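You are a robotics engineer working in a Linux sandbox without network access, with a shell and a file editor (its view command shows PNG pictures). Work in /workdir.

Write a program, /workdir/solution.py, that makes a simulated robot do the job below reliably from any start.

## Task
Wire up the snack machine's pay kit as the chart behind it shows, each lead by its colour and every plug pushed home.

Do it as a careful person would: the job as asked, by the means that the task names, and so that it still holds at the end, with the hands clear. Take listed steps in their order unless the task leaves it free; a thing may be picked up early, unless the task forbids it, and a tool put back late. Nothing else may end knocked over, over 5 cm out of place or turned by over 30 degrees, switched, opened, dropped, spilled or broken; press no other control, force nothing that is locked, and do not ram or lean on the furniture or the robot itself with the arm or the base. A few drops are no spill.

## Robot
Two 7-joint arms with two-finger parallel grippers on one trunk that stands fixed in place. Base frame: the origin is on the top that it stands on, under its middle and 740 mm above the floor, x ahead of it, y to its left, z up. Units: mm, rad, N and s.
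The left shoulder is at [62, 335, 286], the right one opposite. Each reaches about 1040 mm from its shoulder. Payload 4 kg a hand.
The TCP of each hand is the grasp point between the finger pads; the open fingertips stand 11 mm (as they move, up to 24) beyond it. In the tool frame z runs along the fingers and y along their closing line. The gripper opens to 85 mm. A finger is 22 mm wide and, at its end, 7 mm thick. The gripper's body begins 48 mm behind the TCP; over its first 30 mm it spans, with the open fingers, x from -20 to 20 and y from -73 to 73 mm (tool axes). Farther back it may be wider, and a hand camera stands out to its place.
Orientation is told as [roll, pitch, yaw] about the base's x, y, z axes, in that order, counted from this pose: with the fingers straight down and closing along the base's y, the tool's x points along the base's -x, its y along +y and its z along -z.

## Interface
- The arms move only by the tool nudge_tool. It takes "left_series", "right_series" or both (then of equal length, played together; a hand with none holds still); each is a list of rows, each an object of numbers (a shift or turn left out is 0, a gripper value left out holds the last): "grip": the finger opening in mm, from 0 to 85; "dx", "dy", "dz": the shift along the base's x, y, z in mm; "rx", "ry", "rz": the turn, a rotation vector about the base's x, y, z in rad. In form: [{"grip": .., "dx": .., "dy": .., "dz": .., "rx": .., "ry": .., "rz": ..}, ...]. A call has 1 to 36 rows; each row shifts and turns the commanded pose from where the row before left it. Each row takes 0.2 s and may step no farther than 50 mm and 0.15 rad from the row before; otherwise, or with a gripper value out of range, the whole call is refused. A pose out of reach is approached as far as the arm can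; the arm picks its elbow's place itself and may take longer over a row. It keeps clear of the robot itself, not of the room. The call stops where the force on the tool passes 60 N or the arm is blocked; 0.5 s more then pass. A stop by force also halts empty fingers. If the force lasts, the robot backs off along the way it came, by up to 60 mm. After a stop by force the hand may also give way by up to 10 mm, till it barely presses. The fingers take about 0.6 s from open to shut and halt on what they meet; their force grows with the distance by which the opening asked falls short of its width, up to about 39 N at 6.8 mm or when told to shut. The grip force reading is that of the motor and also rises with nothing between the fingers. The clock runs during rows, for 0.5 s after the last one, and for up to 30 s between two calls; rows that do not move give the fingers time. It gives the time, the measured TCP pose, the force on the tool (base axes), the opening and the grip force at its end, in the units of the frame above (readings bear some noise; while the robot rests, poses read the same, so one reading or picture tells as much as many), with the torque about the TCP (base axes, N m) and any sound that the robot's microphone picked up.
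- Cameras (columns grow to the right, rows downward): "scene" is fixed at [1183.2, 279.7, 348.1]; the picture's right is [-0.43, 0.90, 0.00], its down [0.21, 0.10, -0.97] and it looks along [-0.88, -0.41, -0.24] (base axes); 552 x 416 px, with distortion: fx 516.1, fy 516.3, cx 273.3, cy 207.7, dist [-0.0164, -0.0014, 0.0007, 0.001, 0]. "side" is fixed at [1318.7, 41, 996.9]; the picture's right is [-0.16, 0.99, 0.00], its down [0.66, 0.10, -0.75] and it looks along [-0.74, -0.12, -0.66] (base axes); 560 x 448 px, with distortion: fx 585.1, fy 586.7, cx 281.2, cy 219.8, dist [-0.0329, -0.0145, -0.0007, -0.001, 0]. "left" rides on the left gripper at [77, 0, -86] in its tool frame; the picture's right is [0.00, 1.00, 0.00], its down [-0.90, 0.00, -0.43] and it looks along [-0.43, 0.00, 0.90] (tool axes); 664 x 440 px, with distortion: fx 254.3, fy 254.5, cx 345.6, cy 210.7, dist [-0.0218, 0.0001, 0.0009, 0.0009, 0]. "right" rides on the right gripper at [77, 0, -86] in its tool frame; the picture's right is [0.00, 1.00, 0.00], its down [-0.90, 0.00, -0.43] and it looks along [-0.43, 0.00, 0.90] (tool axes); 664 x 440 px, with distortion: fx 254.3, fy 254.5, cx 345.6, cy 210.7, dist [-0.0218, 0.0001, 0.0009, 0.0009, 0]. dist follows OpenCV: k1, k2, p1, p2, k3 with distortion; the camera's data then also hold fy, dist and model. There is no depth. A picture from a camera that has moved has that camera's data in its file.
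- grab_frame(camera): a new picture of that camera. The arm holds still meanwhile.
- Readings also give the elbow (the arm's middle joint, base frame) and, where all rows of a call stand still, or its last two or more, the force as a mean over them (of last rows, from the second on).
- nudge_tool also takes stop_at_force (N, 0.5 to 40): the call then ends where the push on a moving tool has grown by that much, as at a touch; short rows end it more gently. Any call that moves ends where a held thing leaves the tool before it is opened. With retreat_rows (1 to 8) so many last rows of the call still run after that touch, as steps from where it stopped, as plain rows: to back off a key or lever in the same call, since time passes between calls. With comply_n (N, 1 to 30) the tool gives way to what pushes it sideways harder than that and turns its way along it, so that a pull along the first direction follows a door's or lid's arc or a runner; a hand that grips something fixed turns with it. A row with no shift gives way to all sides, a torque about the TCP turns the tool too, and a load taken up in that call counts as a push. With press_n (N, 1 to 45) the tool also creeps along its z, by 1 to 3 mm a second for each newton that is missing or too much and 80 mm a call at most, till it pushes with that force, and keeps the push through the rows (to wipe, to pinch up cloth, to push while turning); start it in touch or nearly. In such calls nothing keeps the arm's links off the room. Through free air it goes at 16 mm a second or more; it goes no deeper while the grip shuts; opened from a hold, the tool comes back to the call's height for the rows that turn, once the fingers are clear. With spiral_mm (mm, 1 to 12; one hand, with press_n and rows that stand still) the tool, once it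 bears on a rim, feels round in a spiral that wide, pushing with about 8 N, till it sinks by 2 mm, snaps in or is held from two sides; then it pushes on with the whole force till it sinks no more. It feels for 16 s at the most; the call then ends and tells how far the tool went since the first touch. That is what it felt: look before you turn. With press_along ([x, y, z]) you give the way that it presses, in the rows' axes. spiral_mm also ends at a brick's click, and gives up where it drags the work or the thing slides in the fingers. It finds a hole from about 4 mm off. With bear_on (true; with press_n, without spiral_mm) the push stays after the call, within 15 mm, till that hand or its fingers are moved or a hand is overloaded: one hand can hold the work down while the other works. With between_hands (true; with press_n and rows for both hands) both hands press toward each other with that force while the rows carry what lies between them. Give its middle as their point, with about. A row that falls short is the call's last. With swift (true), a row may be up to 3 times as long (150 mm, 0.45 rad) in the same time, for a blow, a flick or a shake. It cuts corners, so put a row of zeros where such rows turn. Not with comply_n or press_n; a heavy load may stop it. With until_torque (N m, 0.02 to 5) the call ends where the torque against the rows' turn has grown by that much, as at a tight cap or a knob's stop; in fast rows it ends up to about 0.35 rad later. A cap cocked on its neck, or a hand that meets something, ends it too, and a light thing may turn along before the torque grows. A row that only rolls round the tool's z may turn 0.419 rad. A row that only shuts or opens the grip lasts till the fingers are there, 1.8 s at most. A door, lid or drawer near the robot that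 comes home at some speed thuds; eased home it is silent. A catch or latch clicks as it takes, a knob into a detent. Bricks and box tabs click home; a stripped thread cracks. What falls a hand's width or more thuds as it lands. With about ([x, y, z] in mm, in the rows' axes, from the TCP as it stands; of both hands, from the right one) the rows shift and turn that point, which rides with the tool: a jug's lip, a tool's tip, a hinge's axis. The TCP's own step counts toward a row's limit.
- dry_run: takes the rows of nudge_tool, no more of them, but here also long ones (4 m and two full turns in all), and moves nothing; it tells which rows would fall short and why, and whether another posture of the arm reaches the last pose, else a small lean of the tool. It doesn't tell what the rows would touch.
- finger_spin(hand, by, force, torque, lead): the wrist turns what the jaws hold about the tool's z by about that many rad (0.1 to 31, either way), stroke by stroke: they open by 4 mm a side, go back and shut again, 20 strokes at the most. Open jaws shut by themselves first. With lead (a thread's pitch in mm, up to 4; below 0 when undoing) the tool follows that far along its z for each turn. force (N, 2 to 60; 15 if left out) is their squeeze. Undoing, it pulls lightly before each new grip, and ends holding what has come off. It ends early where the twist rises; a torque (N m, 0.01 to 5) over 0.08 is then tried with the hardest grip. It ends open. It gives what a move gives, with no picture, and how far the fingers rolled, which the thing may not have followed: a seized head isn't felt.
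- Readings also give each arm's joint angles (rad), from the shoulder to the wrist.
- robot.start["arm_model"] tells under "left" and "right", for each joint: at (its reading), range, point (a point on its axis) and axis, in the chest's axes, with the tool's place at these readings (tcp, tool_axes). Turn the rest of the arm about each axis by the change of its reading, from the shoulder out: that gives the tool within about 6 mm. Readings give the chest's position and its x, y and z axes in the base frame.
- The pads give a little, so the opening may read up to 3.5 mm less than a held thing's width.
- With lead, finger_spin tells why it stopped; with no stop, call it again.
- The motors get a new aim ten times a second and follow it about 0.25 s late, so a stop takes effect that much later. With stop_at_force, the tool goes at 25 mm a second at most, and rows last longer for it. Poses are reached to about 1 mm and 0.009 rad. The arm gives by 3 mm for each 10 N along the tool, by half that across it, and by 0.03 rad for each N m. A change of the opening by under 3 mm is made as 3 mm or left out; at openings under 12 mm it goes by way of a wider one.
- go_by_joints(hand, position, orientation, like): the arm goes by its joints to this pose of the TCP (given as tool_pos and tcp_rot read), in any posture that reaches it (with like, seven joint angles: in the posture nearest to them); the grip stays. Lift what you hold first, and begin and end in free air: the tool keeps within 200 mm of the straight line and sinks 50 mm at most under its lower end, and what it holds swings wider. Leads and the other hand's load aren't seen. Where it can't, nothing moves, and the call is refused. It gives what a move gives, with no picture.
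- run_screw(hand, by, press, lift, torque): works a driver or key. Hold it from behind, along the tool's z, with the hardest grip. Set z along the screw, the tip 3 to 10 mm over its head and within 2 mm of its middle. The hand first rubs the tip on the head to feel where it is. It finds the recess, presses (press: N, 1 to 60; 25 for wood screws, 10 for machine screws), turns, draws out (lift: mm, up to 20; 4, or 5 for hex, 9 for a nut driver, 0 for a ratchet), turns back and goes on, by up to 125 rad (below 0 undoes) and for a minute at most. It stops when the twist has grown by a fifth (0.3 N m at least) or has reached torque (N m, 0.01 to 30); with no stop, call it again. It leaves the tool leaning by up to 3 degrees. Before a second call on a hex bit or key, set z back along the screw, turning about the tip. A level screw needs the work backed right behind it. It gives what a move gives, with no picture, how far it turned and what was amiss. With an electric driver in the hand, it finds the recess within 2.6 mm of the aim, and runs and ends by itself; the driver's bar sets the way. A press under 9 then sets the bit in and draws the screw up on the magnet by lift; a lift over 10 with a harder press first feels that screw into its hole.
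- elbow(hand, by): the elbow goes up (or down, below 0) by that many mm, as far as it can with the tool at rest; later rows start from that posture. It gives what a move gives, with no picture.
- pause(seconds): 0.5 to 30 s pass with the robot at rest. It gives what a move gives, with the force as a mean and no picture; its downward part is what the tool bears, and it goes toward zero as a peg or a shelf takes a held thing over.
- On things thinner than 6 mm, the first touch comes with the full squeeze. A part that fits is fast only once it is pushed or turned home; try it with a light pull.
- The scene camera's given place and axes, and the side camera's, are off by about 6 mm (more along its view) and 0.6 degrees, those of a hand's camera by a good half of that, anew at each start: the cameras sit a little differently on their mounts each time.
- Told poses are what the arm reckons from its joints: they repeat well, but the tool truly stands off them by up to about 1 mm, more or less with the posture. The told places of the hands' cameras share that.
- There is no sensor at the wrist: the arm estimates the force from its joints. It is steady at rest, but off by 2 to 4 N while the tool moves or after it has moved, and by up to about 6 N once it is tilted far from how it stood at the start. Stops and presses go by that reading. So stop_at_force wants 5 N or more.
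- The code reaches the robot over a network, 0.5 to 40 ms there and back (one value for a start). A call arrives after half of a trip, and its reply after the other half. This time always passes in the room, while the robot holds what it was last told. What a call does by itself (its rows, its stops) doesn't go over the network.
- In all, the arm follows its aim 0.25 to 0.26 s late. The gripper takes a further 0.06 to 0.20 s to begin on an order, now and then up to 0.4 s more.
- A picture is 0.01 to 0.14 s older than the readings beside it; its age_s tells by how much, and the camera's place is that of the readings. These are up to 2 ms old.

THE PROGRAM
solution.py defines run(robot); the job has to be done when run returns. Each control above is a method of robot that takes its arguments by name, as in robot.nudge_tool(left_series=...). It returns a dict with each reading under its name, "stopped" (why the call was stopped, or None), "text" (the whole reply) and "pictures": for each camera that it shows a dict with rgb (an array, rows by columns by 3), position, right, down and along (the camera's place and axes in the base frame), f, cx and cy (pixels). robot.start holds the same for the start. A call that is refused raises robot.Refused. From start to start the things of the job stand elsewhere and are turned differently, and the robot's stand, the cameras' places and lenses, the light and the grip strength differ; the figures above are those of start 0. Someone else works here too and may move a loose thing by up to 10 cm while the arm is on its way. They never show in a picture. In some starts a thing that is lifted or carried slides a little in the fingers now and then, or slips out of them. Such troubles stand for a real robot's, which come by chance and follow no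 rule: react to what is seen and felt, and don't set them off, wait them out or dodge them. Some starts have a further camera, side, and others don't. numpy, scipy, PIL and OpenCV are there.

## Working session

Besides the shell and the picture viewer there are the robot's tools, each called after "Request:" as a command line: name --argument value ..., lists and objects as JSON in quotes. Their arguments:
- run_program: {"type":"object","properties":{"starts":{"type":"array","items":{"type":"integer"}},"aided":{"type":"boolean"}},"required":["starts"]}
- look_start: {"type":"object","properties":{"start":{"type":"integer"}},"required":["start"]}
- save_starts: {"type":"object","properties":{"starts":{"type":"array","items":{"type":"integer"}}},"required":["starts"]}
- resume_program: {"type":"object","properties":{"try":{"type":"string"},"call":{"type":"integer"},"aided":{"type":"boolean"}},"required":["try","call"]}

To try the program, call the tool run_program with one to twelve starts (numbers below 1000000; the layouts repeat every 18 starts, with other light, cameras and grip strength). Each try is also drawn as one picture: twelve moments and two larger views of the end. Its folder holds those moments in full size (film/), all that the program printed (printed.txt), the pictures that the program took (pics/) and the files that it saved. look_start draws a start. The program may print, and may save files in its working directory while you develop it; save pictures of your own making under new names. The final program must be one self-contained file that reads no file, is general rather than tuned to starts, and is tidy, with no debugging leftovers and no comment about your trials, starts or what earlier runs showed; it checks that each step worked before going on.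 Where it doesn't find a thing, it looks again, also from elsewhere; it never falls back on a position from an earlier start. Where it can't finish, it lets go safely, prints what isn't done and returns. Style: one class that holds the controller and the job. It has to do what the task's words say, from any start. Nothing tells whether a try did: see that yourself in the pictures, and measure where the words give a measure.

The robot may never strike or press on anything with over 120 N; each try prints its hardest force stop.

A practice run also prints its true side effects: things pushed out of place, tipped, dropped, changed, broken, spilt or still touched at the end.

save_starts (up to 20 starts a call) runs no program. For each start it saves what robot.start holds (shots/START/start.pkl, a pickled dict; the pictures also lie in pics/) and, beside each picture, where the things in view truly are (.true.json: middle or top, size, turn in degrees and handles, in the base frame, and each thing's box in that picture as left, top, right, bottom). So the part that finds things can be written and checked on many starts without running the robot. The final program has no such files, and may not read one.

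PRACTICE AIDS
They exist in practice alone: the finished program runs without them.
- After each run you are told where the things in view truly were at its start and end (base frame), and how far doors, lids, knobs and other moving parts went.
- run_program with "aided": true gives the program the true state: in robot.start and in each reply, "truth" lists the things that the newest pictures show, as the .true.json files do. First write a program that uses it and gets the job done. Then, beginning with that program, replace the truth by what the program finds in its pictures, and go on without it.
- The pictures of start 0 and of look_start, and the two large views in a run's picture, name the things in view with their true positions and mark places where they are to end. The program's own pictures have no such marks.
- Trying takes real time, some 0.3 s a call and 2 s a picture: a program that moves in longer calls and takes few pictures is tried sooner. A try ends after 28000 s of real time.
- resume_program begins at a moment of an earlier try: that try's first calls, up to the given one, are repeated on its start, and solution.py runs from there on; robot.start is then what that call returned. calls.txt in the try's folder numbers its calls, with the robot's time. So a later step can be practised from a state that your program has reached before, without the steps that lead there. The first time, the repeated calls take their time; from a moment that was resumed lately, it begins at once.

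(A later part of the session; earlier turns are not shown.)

```bash
cd /workdir && sed -n 420,760p core.py
```

```text
        for i in range(1, 7):
            links[..., i, :, :] = links[..., i - 1, :, :] @ links[..., i, :, :]
        points = place(links, arm["points"][:, None])[..., 0, :]
        return links[..., 6, :, :] @ arm["tool"], points, (links[..., :3, :3] @ arm["axes"][..., None])[..., 0]

    def inverse(self, hand, poses, joints, keep_swing=False, rounds=14):
        """Joint angles near the given ones that reach the poses, and whether they do so within their ranges."""
        for _ in range(rounds):
            tool, points, axes = self.forward(hand, joints)
            error = np.c_[(poses - tool)[:, :3, 3] / 300, turn_between(tool, poses)]
            rates = np.concatenate([np.cross(axes, tool[:, None, :3, 3] - points) / 300, axes], -1)
            rates[:, 2] *= not keep_swing
            step = (rates @ np.linalg.solve(rates.swapaxes(1, 2) @ rates + 1e-3 * np.eye(6), error[..., None]))[..., 0]
            joints = joints + step * np.minimum(1, 0.5 / (np.abs(step).max(1, keepdims=True) + 1e-9))
        joints = (joints + np.pi) % (2 * np.pi) - np.pi
        low, high = self.arms[hand]["range"].T
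        return joints, (np.abs(error).max(1) < 2e-3) & ((joints > low + 0.08) & (joints < high - 0.08)).all(1)

    def postures(self, hand, poses, swings):
        """Elbow-up joint angles that reach the poses with the given swings, and whether they do."""
        arm = self.arms[hand]
        out = place(poses, [[0, 0, -310]])[:, 0] - arm["points"][1]
        joints = np.tile([0, 0.6, 0, 1.4, 0, 1.1, 0], (len(poses), 1))
        joints[:, 2] = swings
        joints[:, 0] = np.arctan2(out[:, 1], out[:, 0]) * arm["axes"][0, 2] + 0.5 * joints[:, 2]
        tool, _, axes = self.forward(hand, joints)
        joints[:, 6] = ((yaw_of(poses) - yaw_of(tool) + np.pi) % (2 * np.pi) - np.pi) * np.sign(axes[:, 6, 2])
        return self.inverse(hand, poses, joints, keep_swing=True)

    # ------------------------------------------------------------------ clearance

    def arm_balls(self, hand, points, axes):
        along, offset, radii = ARM_BALLS.T
        weights = np.maximum(0, 1 - np.abs(along[:, None] - np.arange(4)))
        side = axes[..., 3:4, :] * (1 if hand == "left" else -1)
        return weights @ points[..., [1, 3, 5, 6], :] + offset[:, None] * side, radii

    def hand_balls(self, tool, opening):
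        local = HAND_BALLS[:, :3] + np.outer(HAND_BALLS[:, 4], [0, opening, 0])
        return place(tool, np.r_[local, local * [1, -1, 1]]), np.tile(HAND_BALLS[:, 3], 2)

    def kit_distance(self, points):
        local = place(np.linalg.inv(self.kit), points)[..., None, :]
        outside = np.maximum(self.blocks[:, 0] - local, local - self.blocks[:, 1])
        return (np.linalg.norm(np.maximum(outside, 0), axis=-1) + np.minimum(outside.max(-1), 0)).min(-1)

    def room_gap(self, centres, radii):
        """Distance of sets of balls from the kit and the robot's mast."""
        mast = np.hypot(centres[..., 0], centres[..., 1]) - MAST_RADIUS
        return (np.minimum(self.kit_distance(centres), mast) - radii).min(-1)

    @staticmethod
    def table_gap(centres, radii):
        return (centres[..., 2] - radii).min(-1)

    @staticmethod
    def ball_gap(centres, radii, others, other_radii):
        squares = ((centres ** 2).sum(-1)[..., None] + (others ** 2).sum(-1)[..., None, :]
                   - 2 * centres @ others.swapaxes(-1, -2))
        return (np.sqrt(np.abs(squares)) - radii[:, None] - other_radii).min((-1, -2))

    def clearance(self, hand, joints, idle, opening, held=None):
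        """Gaps that the arm's links and its hand keep, with the other arm at the joint angles `idle`."""
        other = OTHER[hand]
        idle_tool, *idle_joints = self.forward(other, idle)
        bases = [(np.linspace(arm["points"][0] * [1, 1, 0], arm["points"][0] + [0, 0, 90], 8), np.full(8, BASE_RADIUS))
                 for arm in (self.arms[other], self.arms[hand])]
        parts = [self.arm_balls(other, *idle_joints), self.hand_balls(idle_tool, WIDE)] + bases
        body, body_radii = (np.concatenate(part) for part in zip(*parts))
        tool, points, axes = self.forward(hand, joints)
        (links, link_radii), (parts, radii) = self.arm_balls(hand, points, axes), self.hand_balls(tool, opening)
        upper = UPPER_ARM_BALLS
        arm_gap = np.min([self.room_gap(links, link_radii), self.table_gap(links, link_radii),
                          self.ball_gap(links[:, upper:], link_radii[upper:], body, body_radii),
                          self.ball_gap(links[:, :upper], link_radii[:upper], body[:-8], body_radii[:-8]),
                          self.ball_gap(parts, radii, body, body_radii) + HAND_LEEWAY,
                          self.ball_gap(parts, radii, links[:, :upper], link_radii[:upper])], 0)
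        hand_gap = np.minimum(self.room_gap(parts, radii), self.table_gap(parts, radii) - SOCKET_Z)
        if held is not None:
            hand_gap = np.minimum(hand_gap, self.room_gap(place(tool @ held, [[0, -6, 0], [0, 6, 0], [0, 18, 0]]), 9))
        return arm_gap, hand_gap

    def reach(self, hand, stages, opening=NARROW):
        """How much room the arm has on each of several ways of its tool, and its best posture at their ends.

        `stages` holds the ways' first poses, their second poses and so on. Where there is too little room it is -inf.
        """
        balls = self.hand_balls(np.array(stages), opening)
        hand_gap = self.room_gap(*balls).min(0)
        wrist = np.linalg.norm(place(stages[0], [[0, 0, -310]])[:, 0] - self.arms[hand]["points"][1], axis=1)
        merit = np.where((wrist < 740) & (hand_gap > 1.5) & (self.table_gap(*balls).min(0) > 0.5), 0, -np.inf)
        swing, best = np.zeros(len(merit)), np.zeros((len(merit), 7))
        for steps in SWINGS:
            ways = np.flatnonzero(merit > -30)
            if not len(ways):
                break
            rows, swings = np.repeat(ways, len(steps)), (swing[ways, None] + steps).ravel()
            joints, reached = self.postures(hand, stages[0][rows], swings)
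            room = 40
            for stage in stages:
                joints, still = self.inverse(hand, stage[rows], joints, rounds=4)
                gap, _ = self.clearance(hand, joints, PARKS[OTHER[hand]], opening)
                reached &= still
                # A straight elbow or wrist counts as a lack of room, too.
                room = np.minimum(room, np.min([gap, 50 * joints[:, 3] - 6, 50 * np.abs(joints[:, 5]) - 5], 0))
            room = np.where(reached, room, -np.inf)
            chosen = (room - 2 * np.abs(swings)).reshape(len(ways), -1).argmax(1) + len(steps) * np.arange(len(ways))
            merit[ways], swing[ways], best[ways] = room[chosen], swings[chosen], joints[chosen]
        return np.where(merit > self.least_room, np.minimum(merit, 4 * hand_gap) - 3 * np.abs(swing), -np.inf), best

    def route(self, hand, start, goal, idle, opening, held):
        """Joint angles to pass, in straight lines, on a free way to the goal; none if no way is found."""
        def gaps(joints):
            return np.array(self.clearance(hand, joints, idle, opening, held))

        def free(a, b, margin):
            line = np.linspace(a, b, 3 + int(np.abs(b - a)[:6].max() / 0.03 + np.abs(b - a)[6] / 0.1))
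            from_ends = np.abs(line[:, None] - [start, goal])[..., :6].max(-1)
            return (gaps(line) >= np.minimum((end_gaps[:, None] - 1 + margin * from_ends).min(-1), margin)).all()

        end_gaps = gaps(np.array([start, goal]))
        if free(start, goal, 15):
            return [goal]
        for count, margin in ((40, 15), (120, 10), (250, 5)):
            shares = np.clip(self.random.uniform(-0.3, 1.3, (count, 1)), 0, 1)
            seeds = start + shares * (goal - start)
            shifts = self.random.normal(size=(count, 3)) * self.random.uniform(0.2, 1, (count, 1))
            shifts *= [60, 60, 110] if held is not None else [130, 130, 250]
            poses = frame(*shifts[:, :2].T, np.abs(shifts[:, 2])) @ self.forward(hand, seeds)[0]
            seeds[:, 2] += self.random.normal(0, 0.15, count)
            stops, reached = self.inverse(hand, poses, seeds)
            nodes = np.r_[[start, goal], stops[reached & (gaps(stops).min(0) > margin)]]
            marks = np.c_[nodes * [2, 2, 1, 1.5, 1, 1, 0.3], self.forward(hand, nodes)[0][:, :3, 3] / (300 if held is None else 40)]
            cost = cdist(marks, marks) + 0.1
            for _ in range(300):
                distance, following = dijkstra(cost, indices=1, return_predecessors=True)
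                if np.isinf(distance[0]):
                    break
                path = [0]
                while path[-1] != 1:
                    path.append(following[path[-1]])
                blocked = [(a, b) for a, b in zip(path, path[1:]) if not free(nodes[a], nodes[b], margin)]
                if not blocked:
                    return list(nodes[path[1:]])
                for a, b in blocked:
                    cost[a, b] = cost[b, a] = np.inf
        return []

    # ------------------------------------------------------------------ motion

    def joints(self, hand):
        return np.array(self.reading[hand + "_joint angles"])

    def opening(self, hand):
        return self.reading[hand + "_gripper_width"]

    def force(self, hand):
        return np.array(self.reading[hand + "_contact_force"])

    def tool(self, hand):
        pose = frame(*self.reading[hand + "_tool_pos"])
        pose[:3, :3] = Rotation.from_euler("xyz", self.reading[hand + "_tcp_rot"]).as_matrix() * [-1, 1, -1]
        return pose

    def command(self, control, **arguments):
        try:
            self.reading = control(**arguments)
        except self.robot.Refused as refusal:
            raise RuntimeError(f"a move was refused: {refusal}") from None
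        self.heard.update({sound: str(self.reading.get("heard")).count(sound) for sound in ("snap", "pop")})

    def expect_free(self, hand):
        if self.reading["stopped"] or "leant on" in self.reading["text"]:
            raise RuntimeError(f"the {hand} arm met something: {self.reading['stopped'] or 'with a link'}")

    def nudge(self, hand, rows, **options):
        self.command(self.robot.nudge_tool, **{hand + "_series": rows}, **options)

    def grip(self, hand, opening):
        if abs(self.opening(hand) - opening) > 3:
            self.nudge(hand, [{"grip": opening}, {}])

    def shift(self, hand, offset, turn=(0, 0, 0), **options):
        count = 1 + int(max(np.linalg.norm(offset) / 25, np.linalg.norm(turn) / 0.1))
        self.nudge(hand, rows_of(offset, turn, count) + [{}], **options)

    def move(self, hand, goal, within=None, **options):
        """Moves the tool in a straight line; with `within`, corrects till it is that near to the goal."""
        for _ in range(3):
            tool = self.tool(hand)
            self.shift(hand, (goal - tool)[:3, 3], turn_between(tool, goal), **options)
            self.expect_free(hand)
            if within is None or np.linalg.norm((goal - self.tool(hand))[:3, 3]) < within:
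                break

    def swing(self, hand, joints):
        """One step in joint space; where the robot declines it, the tool is led along the same way."""
        pose = self.forward(hand, joints)[0]
        angles = Rotation.from_matrix(pose[:3, :3] * [-1, 1, -1]).as_euler("xyz")
        try:
            self.command(self.robot.go_by_joints, hand=hand, position=pose[:3, 3].tolist(),
                         orientation=angles.tolist(), like=joints.tolist())
        except RuntimeError:
            for stop in self.forward(hand, np.linspace(self.joints(hand), joints, 5)[1:])[0]:
                self.move(hand, stop, stop_at_force=20)
        self.expect_free(hand)

    def travel(self, hand, goal):
        """Takes the arm to the given joint angles, clear of the kit and of the robot."""
        start, idle = self.joints(hand), self.joints(OTHER[hand])
        if np.abs(goal - start).max() < 0.1:
            return
        stops = self.route(hand, start, goal, idle, self.opening(hand), self.held)
        if not stops:
            raise RuntimeError(f"there is no free way for the {hand} arm")
        for stop in stops:
            count = 1 + int((np.abs(stop - start) / [.7, .7, .9, .7, 1.2, 1.2, 2]).max())
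            for joints in np.linspace(start, stop, count + 1)[1:]:
                self.swing(hand, joints)
            # The elbow falls behind on a long way, which matters where it has little room.
            tight = self.clearance(hand, stop[None], idle, self.opening(hand))[0] < 50
            if tight and np.abs(self.joints(hand) - stop).max() > 0.008:
                self.swing(hand, stop)
            start = stop

    def make_room(self, hand, goal):
        """Swings the elbow if the links would come too near to the kit when the tool goes straight to the goal."""
        joints, _ = self.inverse(hand, goal[None], self.joints(hand)[None])
        if self.room_gap(*self.arm_balls(hand, *self.forward(hand, joints)[1:])) < self.least_room - 1:
            merit, postures = self.reach(hand, [goal[None], self.tool(hand)[None]])
            if np.isinf(merit[0]):
                raise RuntimeError(f"the {hand} arm has too little room")
            self.swing(hand, postures[0])

    def take_turn(self, hand):
        """Gets the other arm out of the way."""
        self.travel(OTHER[hand], PARKS[OTHER[hand]])

    def park(self):
        for hand in HANDS:
            self.travel(hand, PARKS[hand])

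    # ------------------------------------------------------------------ seeing

    def look(self, camera):
        picture = dict(self.robot.grab_frame(camera=camera)["pictures"][camera])
        picture["rgb"] = balanced(picture["rgb"])
        picture["position"] = np.array(picture["position"])
        if camera in HANDS:
            picture["position"] += self.tool(camera)[:3, :3] @ self.camera_shift[camera]
            picture["hand"] = self.hand_balls(self.tool(camera), self.opening(camera))
        return picture

    def look_at(self, hand, point, yaw, distance, tilt=5):
        """A picture of a point, taken as nearly from the given side and distance as the arm can."""
        changes = lattice([0, -.3, .3, -.6, .6], [0, -10, 10, -20], [1, 1.15, .85, 1.4])
        lens = frame(-77 + 0.43 * distance * changes[:, 2], 0, 86 - 0.9 * distance * changes[:, 2])
        poses = frame(*point, yaw + changes[:, 0]) @ tool_down(tilt + changes[:, 1]) @ lens
        merit, joints = self.reach(hand, [poses], WIDE)
        merit[self.room_gap(*self.hand_balls(poses, WIDE)) < 25] = -np.inf
        merit -= np.abs(changes - [0, 0, 1]) @ [25, 0.5, 50]
        if np.isinf(merit.max()):
            return None
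        self.take_turn(hand)
        self.travel(hand, joints[merit.argmax()])
        self.grip(hand, WIDE)
        return self.look(hand)

    def look_at_kit(self, hand, x, y, z=0, turn=0, distance=310, tilt=5):
        x, y = np.array([x, y]) + self.unrest * self.random.uniform(-1, 1, 2)
        return self.look_at(hand, place(self.kit, [[x, y, z]])[0], yaw_of(self.kit) + turn, distance, tilt)

    def set_kit(self, x, y, yaw, doubt=0):
        self.kit = frame(x, y, 0, yaw)
        blocks = [[[x0, 0, 0], [x1, depth, height]] for x0, x1, depth, height, _ in BOXES]
        blocks.append([[-CHART_HALF_WIDTH, CHART_Y, 0], [CHART_HALF_WIDTH, CHART_BACK, CHART_TOP]])
        self.blocks = np.array(blocks) + doubt * np.array([[-1, -1, 0], [1, 1, 0]])

    def home(self, socket):
        """Pose of a plug that is home in the socket."""
        return self.kit @ frame(self.sockets[socket]["x"], PLUG_HOME_Y, SOCKET_Z)

    def find_kit(self):
        """Finds the kit roughly with the fixed cameras, then with a hand's; gives the pictures that showed it."""
        pictures = [self.look(camera) for camera in self.robot.start["pictures"] if camera not in HANDS]
        self.set_kit(*fit_kit(pictures)[0], doubt=70)
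        for x, y, turn, distance in ((0, 0, 0, 420), (-150, 0, -0.4, 500), (0, -150, 0.4, 500), (0, -250, 0, 550)):
            picture = self.look_at_kit("right", x, y, 60, turn, distance, tilt=20)
            if picture is not None:
                behind_fingers = picture["rgb"][int(picture["cy"]) + 25:]
                behind_fingers[behind_fingers.max(2) < 75] = np.nan
                found, quality = fit_kit([picture])
                off = relative(self.kit, frame(*found[:2], 0, found[2]))
                agrees = apart(off, frame()) < 70 and abs(yaw_of(off)) < 0.07
                if quality > (0.45 if agrees else 0.65):
                    self.set_kit(*found, doubt=15)
                    return pictures + [picture]
        raise RuntimeError("the kit was not found")

    def read_chart(self, pictures):
        """Gives each socket the colour of the bar in its row of the chart."""
        votes = np.zeros((len(CHART_ROWS), len(COLOURS)))
        for picture in pictures:
            for row, (height, *_) in enumerate(CHART_ROWS):
                points = place(self.kit, lattice(np.linspace(-50, 50, 11), [CHART_Y], height + np.arange(-20, 21)))
                rgb = np.nan_to_num(sample(picture["rgb"], project(picture, points).reshape(11, -1, 2)))
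                votes[row] += [np.median(tint(rgb, colour).max(1).clip(0)) for colour in COLOURS]
        rows, columns = linear_sum_assignment(votes, maximize=True)
        if votes[rows, columns].min() < 15:
            raise RuntimeError("the chart could not be read")
        self.sockets = [{"x": x, "hole": hole, "length": length, "colour": COLOURS[column],
                         "shade": BOXES[BOXES[:, 0] < x][-1, 4]}
                        for (_, xs, hole, length), column in zip(CHART_ROWS, columns) for x in xs]

    def find_sockets(self):
        """Sets the kit's pose exactly by its sockets, each seen from close by and from straight before it."""
        nominal, seen = [], []
        for hand, x, tilt in (("right", 0, 25), ("right", -160, 25), ("left", 310, 10), ("left", 190, 10),
                              ("right", 130, 25), ("right", -260, 25)):
            picture = self.look_at_kit(hand, x, 0, SOCKET_Z, distance=210, tilt=tilt)
            for socket in self.sockets if picture is not None else []:
                offset, quality = fit_socket(picture, self.kit, socket, 24)
                if quality > 0.7 and abs(socket["x"] - x) < 90:
                    nominal.append(socket["x"])
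                    seen.append(offset)
            if len(set(nominal)) >= 4 and np.ptp(nominal) > 350:
                along, across = np.transpose(seen)
                offset, slope = trend(np.array(nominal), across, 200)
                exact = self.kit @ frame(np.median(along), offset, 0, slope)
                self.set_kit(*exact[:2, 3], yaw_of(exact))
                return
        raise RuntimeError("the sockets were not found")

    def fit_camera(self, hand, picture):
        """Where the camera sits off its told place, by the edges of the open pads, and the share of them seen."""
        y, (half, end) = self.opening(hand) / 2, OPEN_RUBBER
        edges = np.array([[[-half, y, -22], [-half, y, end - 4]], [[3 - half, y, end], [half - 3, y, end]],
                          [[half, y + 0.7, end], [half, y + 1.5, end]]])
        edges, tool = np.r_[edges, edges * [1, -1, 1]], self.tool(hand)
        ends = project(picture, place(tool, edges))
        normals = (ends[:, 1] - ends[:, 0])[:, ::-1] * [1, -1]
```

```bash
cd /workdir && sed -n 760,1090p core.py
```

```text
        normals = (ends[:, 1] - ends[:, 0])[:, ::-1] * [1, -1]
        outward = ends[:, 0] - project(picture, place(tool, np.repeat([[0, y, 0], [0, -y, 0]], 3, 0)))
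        normals *= (np.sign((normals * outward).sum(1)) / np.linalg.norm(normals, axis=1))[:, None]
        points = np.linspace(edges[:, 0], edges[:, 1], 12, axis=1).reshape(-1, 3)
        darkness = -picture["rgb"].max(2)

        def contrast(rows, width):
            pixels = project(picture, place(tool, points - rows[:, None]))
            return edge_contrast(darkness, pixels, np.repeat(normals, 12, 0), width)
        shift, _ = climb(lambda rows: contrast(rows, 2).mean(1), np.zeros(3), [12] * 3, rounds=2, steps=17)
        shift, _ = climb(lambda rows: contrast(rows, 1).mean(1), shift, [1.5] * 3)
        return shift, (contrast(shift[None], 1) > 25).mean()

    def calibrate(self, hand):
        """Measures the place of the hand's camera while it sees its fingers against the bare table."""
        side = 1 if hand == "left" else -1
        for x, y, turn in ((130, -110, 1.3), (60, -130, 0.9), (200, -160, 1.5), (0, -200, 0)):
            picture = self.look_at_kit(hand, side * x, y, turn=side * turn, distance=210, tilt=0)
            if picture is not None:
                shift, clear = self.fit_camera(hand, picture)
                if clear > 0.9:
                    self.camera_shift[hand] += shift
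                    return
        raise RuntimeError(f"the {hand} camera does not see its fingers clearly")

    def find_leads(self, pictures):
        """Points on the lead of each colour. Near a socket that holds it, a lead arches over the table."""
        leads = {}
        for colour in COLOURS:
            spots = place(self.kit, lattice(np.arange(-450, 450, 2), np.arange(-380, 0, 2), [CABLE_Z]))
            for socket in self.seated.intersection(self.sockets_for(colour)):
                way = np.linalg.norm((spots - self.home(socket)[:3, 3])[:, :2], axis=1)
                spots[:, 2] = np.maximum(spots[:, 2], np.interp(way, [45, 160], [SOCKET_Z, CABLE_Z]))
            views = [sample(picture["rgb"], project(picture, spots.reshape(450, -1, 3))) for picture in pictures]
            leads[colour] = spots[coloured(np.nan_to_num(views), colour).any(0).ravel()]
        return leads

    def find_plugs(self, picture, colours=COLOURS):
        """Loose plugs in a picture, with their colour, pose and the quality of the sighting."""
        spots = place(self.kit, lattice(np.arange(-480, 480, 1.5), np.arange(-420, 60, 1.5), [PLUG_Z])).reshape(640, -1, 3)
        view = np.nan_to_num(sample(picture["rgb"], project(picture, spots)))
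        plugs = []
        for colour in colours:
            taken = [project(picture, self.home(i)[:3, 3]) for i in self.seated.intersection(self.sockets_for(colour))]
            depth = cv2.distanceTransform(coloured(view, colour).astype(np.uint8), cv2.DIST_L2, 5) * 1.5
            count, labels = cv2.connectedComponents((depth > 5.5).astype(np.uint8))
            image = tint(picture["rgb"], colour)
            for blob in (labels == label for label in range(1, count)):
                centre = np.average(spots[blob], 0, depth[blob] - 5)
                sight = picture["position"] - centre
                distance = np.linalg.norm(sight)
                hidden = self.kit_distance(centre + np.linspace(0, 0.8, 60)[:, None] * sight).min() < 0
                seated = any(np.linalg.norm(project(picture, centre) - pixel) < 25 * picture["f"] / distance
                             for pixel in taken)
                if hidden or seated or not 6 < blob.sum() < 700:
                    continue
                fits = [fit_plug(picture, image, lying, [*centre[:2], yaw], [3, 3, 0.15], rounds=1)
                        for yaw in np.linspace(-np.pi, np.pi, 16, endpoint=False)]
                plug = max((sighting(picture, image, found, [2, 2, 0.15])
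                            for found, _ in sorted(fits, key=lambda fit: -fit[1])[:3]), key=lambda plug: plug["quality"])
                if plug["quality"] > 0.6:
                    veiled = behind_hand(picture, place(plug["pose"], PLUG_HALF * lattice(*[(-1, 1)] * 3)))
                    plugs.append(dict(plug, colour=colour, quality=plug["quality"] - distance / 2000 - 0.4 * veiled))
        return plugs

    def trace_cable(self, plug):
        """Poses, like those of a plug, every 20 mm along the first part of its cable."""
        lead, boot_end = self.leads[plug["colour"]][::2], BOOT[1][0]
        x, y, _ = place(np.linalg.inv(plug["pose"]), lead).T
        points = np.r_[place(plug["pose"], [[0, boot_end, 0]]), lead[(y < boot_end) | (np.hypot(x, y) > 70)]][:, :2]
        steps = cdist(points, points)
        distance, previous = dijkstra(np.where(steps < 35, steps ** 1.5, 0), indices=0, return_predecessors=True)
        path = [np.where(np.isfinite(distance), distance, 0).argmax()]
        while path[-1] != 0:
            path.append(previous[path[-1]])
        path = points[path[::-1]]
        along = np.r_[0, np.cumsum(np.linalg.norm(np.diff(path, axis=0), axis=1))]
        x, y = (np.interp(np.arange(10, min(along[-1] - 30, 230), 10), along, values) for values in path.T)
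        return frame(x[1:-1], y[1:-1], PLUG_Z, np.arctan2(x[2:] - x[:-2], y[:-2] - y[2:]))[::2]

    def sockets_for(self, colour):
        return [i for i, socket in enumerate(self.sockets) if socket["colour"] == colour]

    def pair_up(self, sightings):
        """The best sightings of loose plugs, each with its socket and the pose of its lead's other end."""
        loose = []
        for colour in COLOURS:
            sockets, plugs = self.sockets_for(colour), []
            free = [socket for socket in sockets if socket not in self.seated]
            for plug in sorted(sightings, key=lambda plug: -plug["quality"]):
                if plug["colour"] == colour and all(apart(plug["pose"], other["pose"]) > 22 for other in plugs):
                    plugs.append(plug)
            plugs = plugs[:len(free)]
            ways = np.reshape([apart(plug["pose"], self.home(i)) for plug in plugs for i in free], (len(plugs), len(free)))
            taken = {free[j]: plugs[i] for i, j in zip(*linear_sum_assignment(ways ** 2))}
            for socket, other in (sockets, sockets[::-1]):
                if socket in taken:
                    loose.append(dict(taken[socket], socket=socket, partner=taken[other]["pose"] if other in taken else self.home(other)))
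        return loose

    def survey(self, anew=False):
        """Looks over the table, from more places if need be, till every loose plug has been seen well."""
        views = [("right", -170, -70, 0), ("right", 170, -70, 0), ("right", 0, -200, 0), ("left", 250, -100, 0.3),
                 ("right", -300, -60, 0.6), ("right", 0, -40, -0.7), ("right", -300, -220, 0), ("right", 250, -220, 0)]
        pictures, sightings = [], []
        for i in self.random.permutation(len(views)) if anew else range(len(views)):
            hand, x, y, turn = views[i]
            picture = self.look_at_kit(hand, x, y, turn=turn)
            if picture is not None:
                pictures.append(picture)
                sightings += self.find_plugs(picture)
                if sum(plug["quality"] > 0.47 for plug in self.pair_up(sightings)) + len(self.seated) == len(self.sockets):
                    break
        if not pictures:
            raise RuntimeError("no hand can look at the table")
        self.loose, self.leads = self.pair_up(sightings), self.find_leads(pictures)

    def sight_seated(self, picture):
        """For each plug seen in its socket: how well it is seen, and how far it stands out from the row of them."""
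        fits = {}
        for i in self.plugged:
            (_, gap), quality = fit_plug(picture, tint(picture["rgb"], self.sockets[i]["colour"]),
                                         lambda rows: self.home(i) @ frame(rows[:, 0], -rows[:, 1]), [0, 1], [3, 4])
            if quality > 0.6:
                fits[i] = self.sockets[i]["x"], gap, quality
        if not fits:
            return {}
        offset, slope = trend(*np.transpose(list(fits.values()))[:2], 90)
        return {i: (quality, (gap - offset - slope * x) * (len(fits) > 3)) for i, (x, gap, quality) in fits.items()}

    def check_seated(self):
        """Looks at the sockets from close by and notes which hold a plug, and which of these plugs stand out."""
        sightings, self.heard["pop"] = {}, 0
        for hand, x in (("right", -130), ("right", 130), ("left", 250), ("right", -280), ("right", 0)):
            if all(sightings.get(i, (0, 0))[0] > 0.75 for i in self.plugged):
                break
            picture = self.look_at_kit(hand, x, -15, SOCKET_Z, distance=230, tilt=10)
            for i, seen in self.sight_seated(picture).items() if picture is not None else []:
                sightings[i] = max(sightings.get(i, seen), seen)
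        self.seated = set(sightings)
        self.proud = {i for i, (_, gap) in sightings.items() if gap > 1.3}

    # ------------------------------------------------------------------ planning

    def reach_plugs(self, hand, plugs, grips, *offsets):
        """Merits and entry postures for each plug pose with each grip; the way out passes the offsets."""
        stages = [(plugs[:, None] @ frame(*offset) @ grasp_pose(*grips.T)).reshape(-1, 4, 4)
                  for offset in ((0, 0, 0),) + offsets]
        merit, joints = self.reach(hand, stages)
        return merit.reshape(len(plugs), -1), joints.reshape(len(plugs), -1, 7)

    def reach_table(self, hand, plugs, grips):
        return self.reach_plugs(hand, plugs, grips, np.divide(LIFT, 2), LIFT)

    def reach_socket(self, hand, socket):
        back = -standoff(PLUGGING_GRIPS[:, 0])
        merit, joints = self.reach_plugs(hand, self.home(socket)[None], PLUGGING_GRIPS, (0, back, 0), (0, back - 4, 22))
        return merit[0], joints[0]

    def settle_room(self):
        for room in ROOMS:
            self.least_room = room
            if all(any(np.isfinite(self.reach_socket(hand, socket)[0]).any() for hand in HANDS)
                   for socket in range(len(self.sockets))):
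                break

    def other_plugs(self, plug):
        poses = [other["pose"] for other in self.loose if other is not plug] + [self.home(i) for i in self.seated]
        return np.array(poses + [frame()])

    def meets_plug(self, tools, plugs):
        """Whether fingers that come down to these tool poses meet a plug at any of those poses."""
        balls = place(plugs, [[0, -20, 0], [0, -7, 0], [0, 7, 0]]).reshape(-1, 3)
        return np.any([self.ball_gap(*self.hand_balls(frame(z=rise) @ tools, NARROW), balls, 10) < 0
                       for rise in np.linspace(0, LIFT[2], 5)], 0)

    def reach_loose(self, hand, plug, grips):
        merit, joints = self.reach_table(hand, plug["pose"][None], grips)
        blocked = self.meets_plug(plug["pose"] @ grasp_pose(*grips.T), self.other_plugs(plug))
        return np.where(blocked, -np.inf, merit[0]), joints[0]

    def lie(self, plug, pose=None):
        """How the plug's lead lies, now or with the plug carried to the pose: the part that moves with the plug,
        the plug's body, its rank in a pile, and the places of both ends along the boxes, also with the plug home."""
        socket = self.sockets[plug["socket"]]
        pose, carried = (plug["pose"], self.carried[plug["socket"]]) if pose is None else (pose, np.inf)
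        (x, partner), (y, _) = relative(self.kit, np.array([pose, plug["partner"]]))[:, :2, 3].T
        return {"colour": plug["colour"], "lead": lead_curve(pose, plug["partner"], socket["length"])[:85],
                "body": place(pose, [[0, 8, 0], [0, -15, 0]])[:, :2], "layer": (carried, -y),
                "ends": (x, partner), "homeward": (socket["x"], partner)}

    def harm_done(self, plug, poses):
        """For each pose that the plug may be carried to, how much that hinders each loose plug."""
        before, others = self.lie(plug), [self.lie(other) for other in self.loose]
        return np.array([[hindrance(before, after, other) for other in others]
                         for after in (self.lie(plug, pose) for pose in poses)]).reshape(-1, len(others))

    def harm_suffered(self, plug, poses):
        """For each pose of the plug, how much it is hindered by each loose plug's going home."""
        moves = [(self.lie(other), self.lie(other, self.home(other["socket"]))) for other in self.loose]
        return np.array([[hindrance(*move, lie) for move in moves]
                         for lie in (self.lie(plug, pose) for pose in poses)]).reshape(-1, len(moves))

    def harms(self):
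        """How much the going home of each loose plug (rows) hinders each other one (columns)."""
        return np.concatenate([self.harm_done(plug, [self.home(plug["socket"])]) for plug in self.loose])

    def passes(self, plug, poses):
        """For each pose, past how many other plugs, loose or home, the plug would be carried."""
        now, then = relative(self.kit, plug["pose"])[0, 3], relative(self.kit, poses)[:, 0, 3, None]
        others = relative(self.kit, self.other_plugs(plug))[:-1, 0, 3]
        return ((now < others) != (then < others)).sum(1)

    def crowding(self, plug, poses, room):
        """By how much the poses lack the given room from other leads and from the arches before the sockets."""
        arches = [place(self.home(i), lattice([0], np.arange(-120, 0, 10), [0])) for i in self.seated]
        points = np.concatenate([foreign(self.leads, plug["colour"])[::2]] + arches)
        return np.maximum(0, room - cdist(poses[:, :2, 3], points[:, :2]).min(1))

    def spots_for(self, socket):
        """Spots on the table, and the merit of the way from each straight into the socket."""
        if "spots" not in self.sockets[socket]:
            spots = self.kit @ frame(*lattice(np.arange(-330, 331, 30), [-48, -65, -90, -120, -160, -200, -240]).T, PLUG_Z)
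            onward = np.full(len(spots), -np.inf)
            for hand in HANDS:
                grips = PLUGGING_GRIPS[np.isfinite(self.reach_socket(hand, socket)[0])]
                if len(grips):
                    onward = np.maximum(onward, self.reach_table(hand, spots, grips[[0, -1]])[0].max(1))
            self.sockets[socket]["spots"] = spots, onward
        return self.sockets[socket]["spots"]

    def plan_direct(self, plug):
        """Plans that take the plug from where it lies into its socket."""
        plans = []
        for hand in HANDS:
            take, above = self.reach_loose(hand, plug, PLUGGING_GRIPS)
            put, entries = self.reach_socket(hand, plug["socket"])
            merit = np.minimum(take, put) - 0.3 * np.abs(PLUGGING_GRIPS[:, 0] - 17) - 10 * (hand == "left")
            plans += [{"act": self.plug_in, "merit": merit[i], "hand": hand, "grip": PLUGGING_GRIPS[i],
                       "above": above[i], "entry": entries[i]} for i in np.flatnonzero(np.isfinite(merit))]
        return plans

    def plan_by_table(self, plug, aside=False):
        """Plans that lay the plug on a clear spot: one nearer to going into its socket, or out of the other leads' way."""
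        socket = self.sockets[plug["socket"]]
        spots, onward = self.spots_for(plug["socket"])
        good = np.isfinite(onward)
        rest = apart(np.r_[spots, [plug["pose"]]][:, None], spots[good]).min(1, initial=1000)
        cost = np.where(good, -2 * np.minimum(onward, 20), 60 + rest[:-1] / 2) + apart(spots, self.home(plug["socket"])) / 10
        way, span = apart(spots, plug["pose"]), apart(spots, plug["partner"])
        crooked = abs(yaw_of(relative(self.kit, plug["pose"]))) > 0.45
        clear = ((apart(spots[:, None], self.other_plugs(plug)).min(1) > 50) & (way > 25) & (way < 260)
                 & (span < max(socket["length"] - 150, apart(plug["pose"], plug["partner"])))
                 & (aside | crooked | good | (rest[:-1] < rest[-1] - 60)))
        if not clear.any():
            return []
        spots, cost = spots[clear], (cost + way / 10)[clear]
        # A plug that is laid beyond its lead's other end twists the lead.
        side = np.sign(socket["x"] - self.sockets[plug["socket"] ^ 1]["x"])
        harm = self.harm_done(plug, spots).sum(1) + (side * (spots - plug["partner"])[:, :3, 3] @ self.kit[:3, 0] < 50)
        if aside:
            harms = self.harms()
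            column = np.array([other is plug for other in self.loose])
            harm += order_costs(np.where(column, self.harm_suffered(plug, spots)[..., None], harms)).min(1)
            harm += self.passes(plug, spots)
            cost += np.where(harm < order_costs(harms).min() - 0.3, 0, np.inf) + np.maximum(0, relative(self.kit, spots)[:, 1, 3] + 90)
        cost += (150 if aside else 60) * harm + 2.5 * self.crowding(plug, spots, 35) + 15 * self.crowding(plug, spots, 25)
        few = [i for i in np.argsort(cost)[:70] if np.isfinite(cost[i])]
        plans = []
        for hand in HANDS if few else ():
            take, above = self.reach_loose(hand, plug, MOVING_GRIPS)
            take = np.minimum(take, 20) - np.abs(MOVING_GRIPS - [5, 0, 4, 3]) @ [0.5, 0.1, 1, 0]
            take -= 25 * (MOVING_GRIPS[:, 1] % 180 != 0) + 5 * (hand == "left")
            leaders = {tuple(MOVING_GRIPS[i, :2]): i for i in np.argsort(take) if np.isfinite(take[i])}
            best = sorted(leaders.values(), key=lambda i: -take[i])[:4]
            if best:
                put, entries = self.reach_table(hand, spots[few], MOVING_GRIPS[best])
                merit = take[best] + np.minimum(put, 15) - cost[few, None]
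                plans += [{"act": self.relocate, "merit": merit[i, j], "hand": hand, "grip": MOVING_GRIPS[best[j]],
                           "above": above[best[j]], "entry": entries[i, j], "spot": spots[few[i]], "harm": harm[few[i]]}
                          for i, j in np.argwhere(np.isfinite(merit))]
        return plans

    def plan_pull(self, plug):
        """Plans that draw a plug which the fingers cannot get at out into the open by its cable."""
        holds = self.trace_cable(plug)
        if not len(holds):
            return []
        at, bearing, way = lattice(range(len(holds)), np.radians(np.arange(-75, 76, 25)), [50, 80, 120]).T
        at = at.astype(int)
        pulls = -way[:, None] * (holds[at] @ frame(yaw=bearing))[:, :3, 1]
        # The cable is stiff: a plug near the fingers keeps its place to them, one farther off trails behind.
        slack = holds[at, :3, 3] - plug["pose"][:3, 3]
        length = np.linalg.norm(slack, axis=1, keepdims=True)
        trailed = slack * (pulls * slack).sum(1, keepdims=True) / length ** 2
        ends = frame(*(trailed + (pulls - trailed) * np.clip(1.3 - length / 200, 0.2, 1)).T) @ plug["pose"]
        cost = apart(ends, self.kit @ frame(y=-130)) / 2 + way / 5 + length[:, 0] / 10
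        cost += 3 * self.crowding(plug, ends, 38) + 4 * self.crowding(plug, holds, 30)[at]
        cost += 2 * np.maximum(0, 50 - apart(ends[:, None], self.other_plugs(plug)).min(1))
        cost += 20 * self.harm_suffered(plug, ends).sum(1) + 3 * np.maximum(0, relative(self.kit, ends)[:, 1, 3] + 60)
        cost[place(np.linalg.inv(self.kit), holds[at, :3, 3] + pulls)[:, 1] < -300] = np.inf
        cost = cost[:, None] + np.abs(CABLE_GRIPS[:, 0]) / 3 + 20 * (CABLE_GRIPS[:, 1] % 180 != 0)
        tools = holds[:, None] @ grasp_pose(*CABLE_GRIPS.T)
        cost[self.meets_plug(tools, np.r_[self.other_plugs(plug), [plug["pose"]]])[at]] = np.inf
        plans = []
        for hand in HANDS:
            worth = np.minimum(self.reach_table(hand, holds, CABLE_GRIPS)[0][at], 15) - cost
            i, grip = np.unravel_index(np.argsort(-worth, axis=None)[:min(150, np.isfinite(worth).sum())], worth.shape)
            if len(i):
                start = tools[at[i], grip]
                drawn = frame(*pulls[i].T) @ start
                merit, above = self.reach(hand, [frame(*LIFT) @ drawn, drawn, (drawn + start) / 2, start, frame(*LIFT) @ start])
                merit = np.minimum(merit, 15) - cost[i, grip]
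                plans += [{"act": self.pull, "merit": merit[j], "hand": hand, "above": above[j], "tool": start[j],
                           "pull": pulls[i[j]]} for j in np.flatnonzero(np.isfinite(merit))]
        return plans

    def best_of(self, plug, plans):
        """The best plan for which a free way is found. After failures, chance has a say."""
        doubt = 4 * self.failures[plug["socket"]]
        for plan in sorted(plans, key=lambda plan: doubt * self.random.normal() - plan["merit"])[:4]:
            if "grip" in plan:
                hand, held = plan["hand"], np.linalg.inv(grasp_pose(*plan["grip"]))
                plan["way"] = self.route(hand, plan["above"], plan["entry"], PARKS[OTHER[hand]], 2 * PLUG_HALF[0], held)
            if plan.get("way", True):
                return dict(plan, plug=plug)
        return None

    def plan_onward(self, plug):
        """The plan that does the most to get this plug home. A poor spot on the table has to beat a pull."""
        remedies = [self.plan_pull] if covered(plug, self.leads) else self.remedies.get(plug["socket"], [])
```

```bash
cd /workdir && sed -n 1090,1422p core.py
```

```text
        remedies = [self.plan_pull] if covered(plug, self.leads) else self.remedies.get(plug["socket"], [])
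        plans = []
        for planner in dict.fromkeys(remedies + [self.plan_direct, self.plan_by_table, self.plan_pull]):
            plan = self.best_of(plug, planner(plug))
            if plan is not None:
                plans.append(dict(plan, last_resort=self.plan_pull in remedies))
                if planner != self.plan_by_table or plan["merit"] > -40:
                    break
        return max(plans, key=lambda plan: plan["merit"], default=None)

    def choose(self):
        """The next move. Outer sockets go first, but no lead is laid over a plug that is still to be taken."""
        if not self.loose:
            return None
        self.loose.sort(key=lambda plug: (self.failures[plug["socket"]] // 3, -abs(self.sockets[plug["socket"]]["x"])))
        harms = self.harms()
        for plug, harm in zip(self.loose, harms.sum(1)):
            plan = self.plan_onward(plug) if harm < 0.25 else None
            if plan is not None and plan.get("harm", 0) < 0.5:
                return plan
        asides = [self.best_of(plug, self.plan_by_table(plug, aside=True)) for plug in self.loose
                  if not covered(plug, self.leads) and self.failures[plug["socket"]] < 3]
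        if any(asides):
            plan = max(filter(None, asides), key=lambda plan: plan["merit"])
            self.failures[plan["plug"]["socket"]] += 1
            return plan
        plans = [(cost + plan.get("harm", 0) + self.failures[plug["socket"]] / 6, plan)
                 for plug, cost in zip(self.loose, order_costs(harms)) if (plan := self.plan_onward(plug))]
        return min(plans, key=lambda entry: entry[0], default=(0, None))[1]

    # ------------------------------------------------------------------ handling

    def plug_in_hand(self, hand, picture, colour):
        """How far the held plug is off its noted pose, across and along it; it must not have slid far."""
        pose = self.tool(hand) @ self.held
        offset, quality = fit_plug(picture, tint(picture["rgb"], colour),
                                   lambda rows: pose @ frame(rows[:, 0], rows[:, 1], 0, 0, rows[:, 2]), np.zeros(3), [1, 3, 0.1])
        if quality < 0.55 or abs(offset[1]) > 3.5 or abs(offset[2]) > 0.17:
            raise RuntimeError(f"the {colour} plug does not sit right in the fingers")
        return offset[:2]

    def approach(self, hand, joints):
        self.take_turn(hand)
        self.grip(hand, NARROW)
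        self.travel(hand, joints)

    def close_on(self, hand, goal, widths, opening=0):
        """Lowers the tool to the goal and shuts the fingers on something whose width lies in the given range."""
        self.make_room(hand, goal)
        self.move(hand, frame(z=30) @ goal, stop_at_force=12)
        self.move(hand, goal, within=0.5, stop_at_force=10)
        self.nudge(hand, [{"grip": opening}, {}])
        if not widths[0] < self.opening(hand) < widths[1]:
            raise RuntimeError(f"the fingers closed to {self.opening(hand)} mm, not on what they were meant to")

    def flatten(self, hand):
        """Presses a lightly held plug onto the table, so that it turns flat between the pads, and grips it firmly."""
        self.nudge(hand, [{}] * 14, press_n=18, press_along=[0, 0, -1])
        self.nudge(hand, [{"grip": 0}, {}])
        self.nudge(hand, [{}] * 8, press_n=3, press_along=[0, 0, -1])

    def sight_again(self, plug, picture):
        """The plug as it shows in a closer picture, in which other leads may hide a part of it."""
        pose, colour = plug["pose"], plug["colour"]
        for seen in self.find_plugs(picture, [colour]):
            if apart(seen["pose"], pose) < 14 and seen["pose"][:3, 1] @ pose[:3, 1] > 0.97:
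                return seen
        seen = sighting(picture, tint(picture["rgb"], colour), [*pose[:2, 3], yaw_of(pose)], [3, 3, 0.08])
        if seen["quality"] < 0.4:
            raise RuntimeError(f"the {colour} plug is no longer where it was seen")
        return seen

    def way_up(self, hand, plug, grip, leads):
        """Shifts that lift the plug. It is first drawn back from under a lead that would ride on its tip."""
        if not lead_within(plug, leads, 10, 42, 10, 16):
            return [LIFT]
        back = plug["pose"][:3, :3] @ (0, -28, 1)
        tools = frame(*np.transpose([back, back + LIFT])) @ plug["pose"] @ grasp_pose(*grip)
        joints, reached = self.inverse(hand, tools, np.tile(self.joints(hand), (2, 1)))
        gaps, _ = self.clearance(hand, joints, self.joints(OTHER[hand]), NARROW)
        if reached.all() and gaps.min() > 3 and self.room_gap(*self.hand_balls(tools, NARROW)).min() > 1:
            return [back, LIFT]
        return None

    def pick(self, plan):
        hand, plug, grip = plan["hand"], plan["plug"], plan["grip"].copy()
        self.approach(hand, plan["above"])
        picture = self.look(hand)
        plug.update(self.sight_again(plug, picture))
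        leads = self.find_leads([picture])
        self.remedies[plug["socket"]] = [self.plan_pull]
        way_up = self.way_up(hand, plug, grip, leads)
        if (covered(plug, leads) or not way_up) and not plan.get("last_resort"):
            raise RuntimeError(f"another lead lies over the {plug['colour']} plug")
        # The pads stay clear of a lead that lies beside the plug.
        reach = PAD_HALF_WIDTH + 3
        if lead_within(plug, leads, -grip[2] - reach, -grip[2] + reach, NARROW / 2 + 10, NARROW / 2 + 10):
            grip[3] = max(grip[3], 5.3)
        if plan["act"] == self.plug_in and (plug["tipped"] or plug["socket"] in self.askew):
            self.close_on(hand, plug["pose"] @ grasp_pose(*grip[:3], 7), ON_PLUG, opening=15.3)
            self.flatten(hand)
        else:
            self.close_on(hand, plug["pose"] @ grasp_pose(*grip), ON_CORNERS if grip[1] % 180 else ON_PLUG)
        del self.remedies[plug["socket"]]
        # The pads square the plug, so only its place and pitch between them stay as they were.
        nominal = np.linalg.inv(grasp_pose(*grip))
        error = relative(nominal, relative(self.tool(hand), plug["pose"]))
        self.held = nominal @ frame(0, error[1, 3], error[2, 3], 0, error[2, 1])
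        for shift in way_up or [LIFT]:
            self.move(hand, frame(*shift) @ self.tool(hand))

    def expect_plug(self, hand):
        if self.opening(hand) < 12:
            raise RuntimeError("the plug slipped out of the fingers")

    def carry(self, hand, way):
        for stop in way:
            self.travel(hand, stop)
            self.expect_plug(hand)

    def hold_at(self, hand, pose, **options):
        self.move(hand, pose @ np.linalg.inv(self.held), **options)

    def let_go(self, hand):
        self.nudge(hand, [{"grip": NARROW}, {}])
        self.held = None
        self.shift(hand, LIFT)

    def lay_down(self, hand, spot):
        self.make_room(hand, spot @ np.linalg.inv(self.held))
        self.hold_at(hand, frame(z=15) @ spot, stop_at_force=15)
        self.shift(hand, [0, 0, spot[2, 3] + 0.5 - (self.tool(hand) @ self.held)[2, 3]], stop_at_force=6)
        self.let_go(hand)

    def expect_no_lead(self, picture, socket):
        """Makes sure that no other lead hangs between the held plug and its socket, where it would be pinched."""
        strip = place(self.home(socket), lattice(np.arange(-8, 9), [-PLUG_HOME_Y], np.arange(-10, 40)))
        view = np.nan_to_num(sample(picture["rgb"], project(picture, strip)[None]))
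        for colour in set(COLOURS) - {self.sockets[socket]["colour"]}:
            if coloured(view, colour).sum() > 30:
                self.remedies[socket] = [self.plan_pull]
                raise RuntimeError(f"the {colour} lead hangs before the socket")

    def aim(self, hand, socket, distance):
        """Sights the socket past the held plug; gives the pose that the plug will have when it is home."""
        home = self.home(socket)
        self.make_room(hand, home @ frame(y=-distance) @ np.linalg.inv(self.held))
        for _ in range(3):
            self.hold_at(hand, home @ frame(y=-distance), within=0.7)
            picture = self.look(hand)
            self.expect_no_lead(picture, socket)
            sight = self.plug_in_hand(hand, picture, self.sockets[socket]["colour"])
            offset, quality = fit_socket(picture, self.kit, self.sockets[socket], 5)
            if quality < 0.5:
                break
            aimed, home = home, self.home(socket) @ frame(*(offset - sight))
            if abs(relative(aimed, home)[0, 3]) < 2:
                break
        return home

    def press(self, hand, goal, force, idle):
        """Presses the held plug along the goal's y, turning it to the goal's bearing and easing it of side loads."""
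        tool, load = self.tool(hand), (self.force(hand) - idle) @ goal[:3, :3]
        turn = turn_between(tool @ self.held, goal) + goal[:3, 0] * DROOP * (force + load[1])
        ease = goal[:3, :3] @ ((load - np.clip(load, -3, 3)) * [0.4, 0, 0.3])
        tip = place(tool @ self.held, [[0, PLUG_HALF[1] + PLUG_TIP / 2, 0]])[0] - tool[:3, 3]
        self.nudge(hand, rows_of(ease, turn, 4) + [{}] * 6, press_n=force, press_along=goal[:3, 1].tolist(), about=tip.tolist())

    def push(self, hand, goal):
        """Presses the plug in, harder by steps while it goes on, and eases off; tells whether it snapped home."""
        idle, snaps = self.force(hand), self.heard["snap"]
        for force, near in PUSHES:
            self.press(hand, goal, force, idle)
            short = -relative(goal, self.tool(hand) @ self.held)[1, 3]
            if self.heard["snap"] > snaps or not -3 < short <= near or self.opening(hand) < 12:
                break
        self.press(hand, goal, 3, idle)
        return self.heard["snap"] > snaps

    def insert(self, plan):
        """Feels for the hole with the held plug, pushes it home and lets go."""
        hand, plug, distance = plan["hand"], plan["plug"], standoff(plan["grip"][0])
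        self.askew.add(plug["socket"])
        home = self.aim(hand, plug["socket"], distance)
        for x, z in PROBES:
            self.hold_at(hand, home @ frame(x, -PLUG_TIP - 4, z), within=0.3)
            if self.push(hand, home @ frame(x, 0, z)):
                self.seated.add(plug["socket"])
                self.askew.remove(plug["socket"])
                self.plugged[plug["socket"]] = dict(plan, tool=self.tool(hand), held=self.held)
                return self.let_go(hand)
            self.expect_plug(hand)
            # Fingers that get beyond their place at home have slid along the plug.
            if relative(home, self.tool(hand) @ self.held)[1, 3] > 3:
                break
        self.hold_at(hand, home @ frame(y=-distance))
        if self.failures[plug["socket"]]:
            self.remedies[plug["socket"]] = [self.plan_by_table]
        raise RuntimeError(f"the {plug['colour']} plug did not go home")

    def plug_in(self, plan):
        self.pick(plan)
        self.carry(plan["hand"], plan["way"])
        self.insert(plan)

    def mend(self, plan):
        """Pushes a plug that stands out. If it does not snap home, something lies behind it, so it is put in anew."""
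        hand, socket = plan["hand"], plan["plug"]["socket"]
        self.proud.remove(socket)
        self.mends[socket] += 1
        self.approach(hand, plan["entry"])
        self.close_on(hand, plan["tool"], ON_PLUG)
        self.held = plan["held"]
        if self.push(hand, plan["tool"] @ self.held):
            return self.let_go(hand)
        self.seated.remove(socket)
        self.hold_at(hand, plan["tool"] @ self.held @ frame(y=-standoff(plan["grip"][0])))
        self.insert(plan)

    def relocate(self, plan):
        self.pick(plan)
        self.carry(plan["hand"], plan["way"])
        self.lay_down(plan["hand"], plan["spot"])
        self.carried[plan["plug"]["socket"]] = self.reading["time"]

    def pull(self, plan):
        hand = plan["hand"]
        self.remedies.pop(plan["plug"]["socket"], None)
        self.approach(hand, plan["above"])
        self.close_on(hand, plan["tool"], ON_CABLE)
        self.shift(hand, [0, 0, 5])
        self.shift(hand, plan["pull"], stop_at_force=6)
        self.expect_free(hand)
        self.let_go(hand)

    def put_back(self, plan):
        """Lays the held plug where it was taken from."""
        hand = plan["hand"]
        pose = self.tool(hand) @ self.held
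        if apart(pose, self.home(plan["plug"]["socket"])) < PLUG_TIP + 4:
            self.shift(hand, -(PLUG_TIP + 4) * pose[:3, 1])
        self.shift(hand, [0, 0, 20])
        self.travel(hand, plan["above"])
        self.lay_down(hand, plan["plug"]["pose"])

    def recover(self, plan):
        """Gets the hand empty and clear after a step that did not work."""
        hand = plan["hand"]
        if self.held is not None and self.opening(hand) > 12:
            try:
                return self.put_back(plan)
            except RuntimeError:
                self.shift(hand, [0, 0, PLUG_Z + 1 - (self.tool(hand) @ self.held)[2, 3]], stop_at_force=6)
        if self.tool(hand)[2, 3] < 75 or self.held is not None:
            self.let_go(hand)

    # ------------------------------------------------------------------ the job

    def prepare(self):
        """Clears the view, finds the kit, reads its chart and measures the cameras and the sockets."""
        for hand in HANDS:
            self.shift(hand, [0, 0, max(0, CHART_TOP + 35 - self.tool(hand)[2, 3])])
        for unrest in (0, 25, 45):
            self.unrest = unrest
            try:
                self.park()
                self.read_chart(self.find_kit())
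                for hand in HANDS[::-1]:
                    self.calibrate(hand)
                self.find_sockets()
                return self.settle_room()
            except RuntimeError as trouble:
                print(f"Setback: {trouble}.")
        raise RuntimeError("the kit could not be measured")

    def next_plan(self, setbacks):
        """What to do next, or None when the job is over."""
        if len(self.seated) == len(self.sockets) or self.heard["pop"] or setbacks % 3 == 2:
            self.check_seated()
        for socket in self.proud:
            if self.mends[socket] < 2:
                return dict(self.plugged[socket], act=self.mend)
        if len(self.seated) == len(self.sockets):
            return None
        self.survey(anew=setbacks > 0)
        plan = self.choose()
        if plan is None:
            raise RuntimeError("no loose plug is seen within reach")
        return plan

    def attempt(self, plan):
        try:
            plan["act"](plan)
        except RuntimeError:
            socket = plan["plug"]["socket"]
            self.failures[socket] += 1
            if self.failures[socket] % 4 == 0:
                self.remedies[socket] = [self.plan_pull]
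            self.recover(plan)
            raise

    def wire(self):
        setbacks = 0
        for _ in range(MOST_MOVES):
            self.unrest = 10 * min(setbacks, 3)
            try:
                plan = self.next_plan(setbacks)
                if plan is None:
                    return
                self.attempt(plan)
                setbacks = 0
            except RuntimeError as trouble:
                print(f"Setback: {trouble}.")
                setbacks += 1
                if setbacks > MOST_SETBACKS:
                    raise RuntimeError("nothing more works") from None

    def run(self):
        try:
            self.prepare()
            self.wire()
        except RuntimeError as trouble:
            print(f"Giving up: {trouble}.")
        try:
            self.park()
        except RuntimeError as trouble:
            print(f"The arms stay where they are: {trouble}.")
        missing = [name for i, name in enumerate(SOCKET_NAMES) if i not in self.seated - self.proud]
        print(f"Not done: no plug is home in {', '.join(missing)}." if missing else "All eight plugs are home.")


def run(robot):
    Wiring(robot).run()
```

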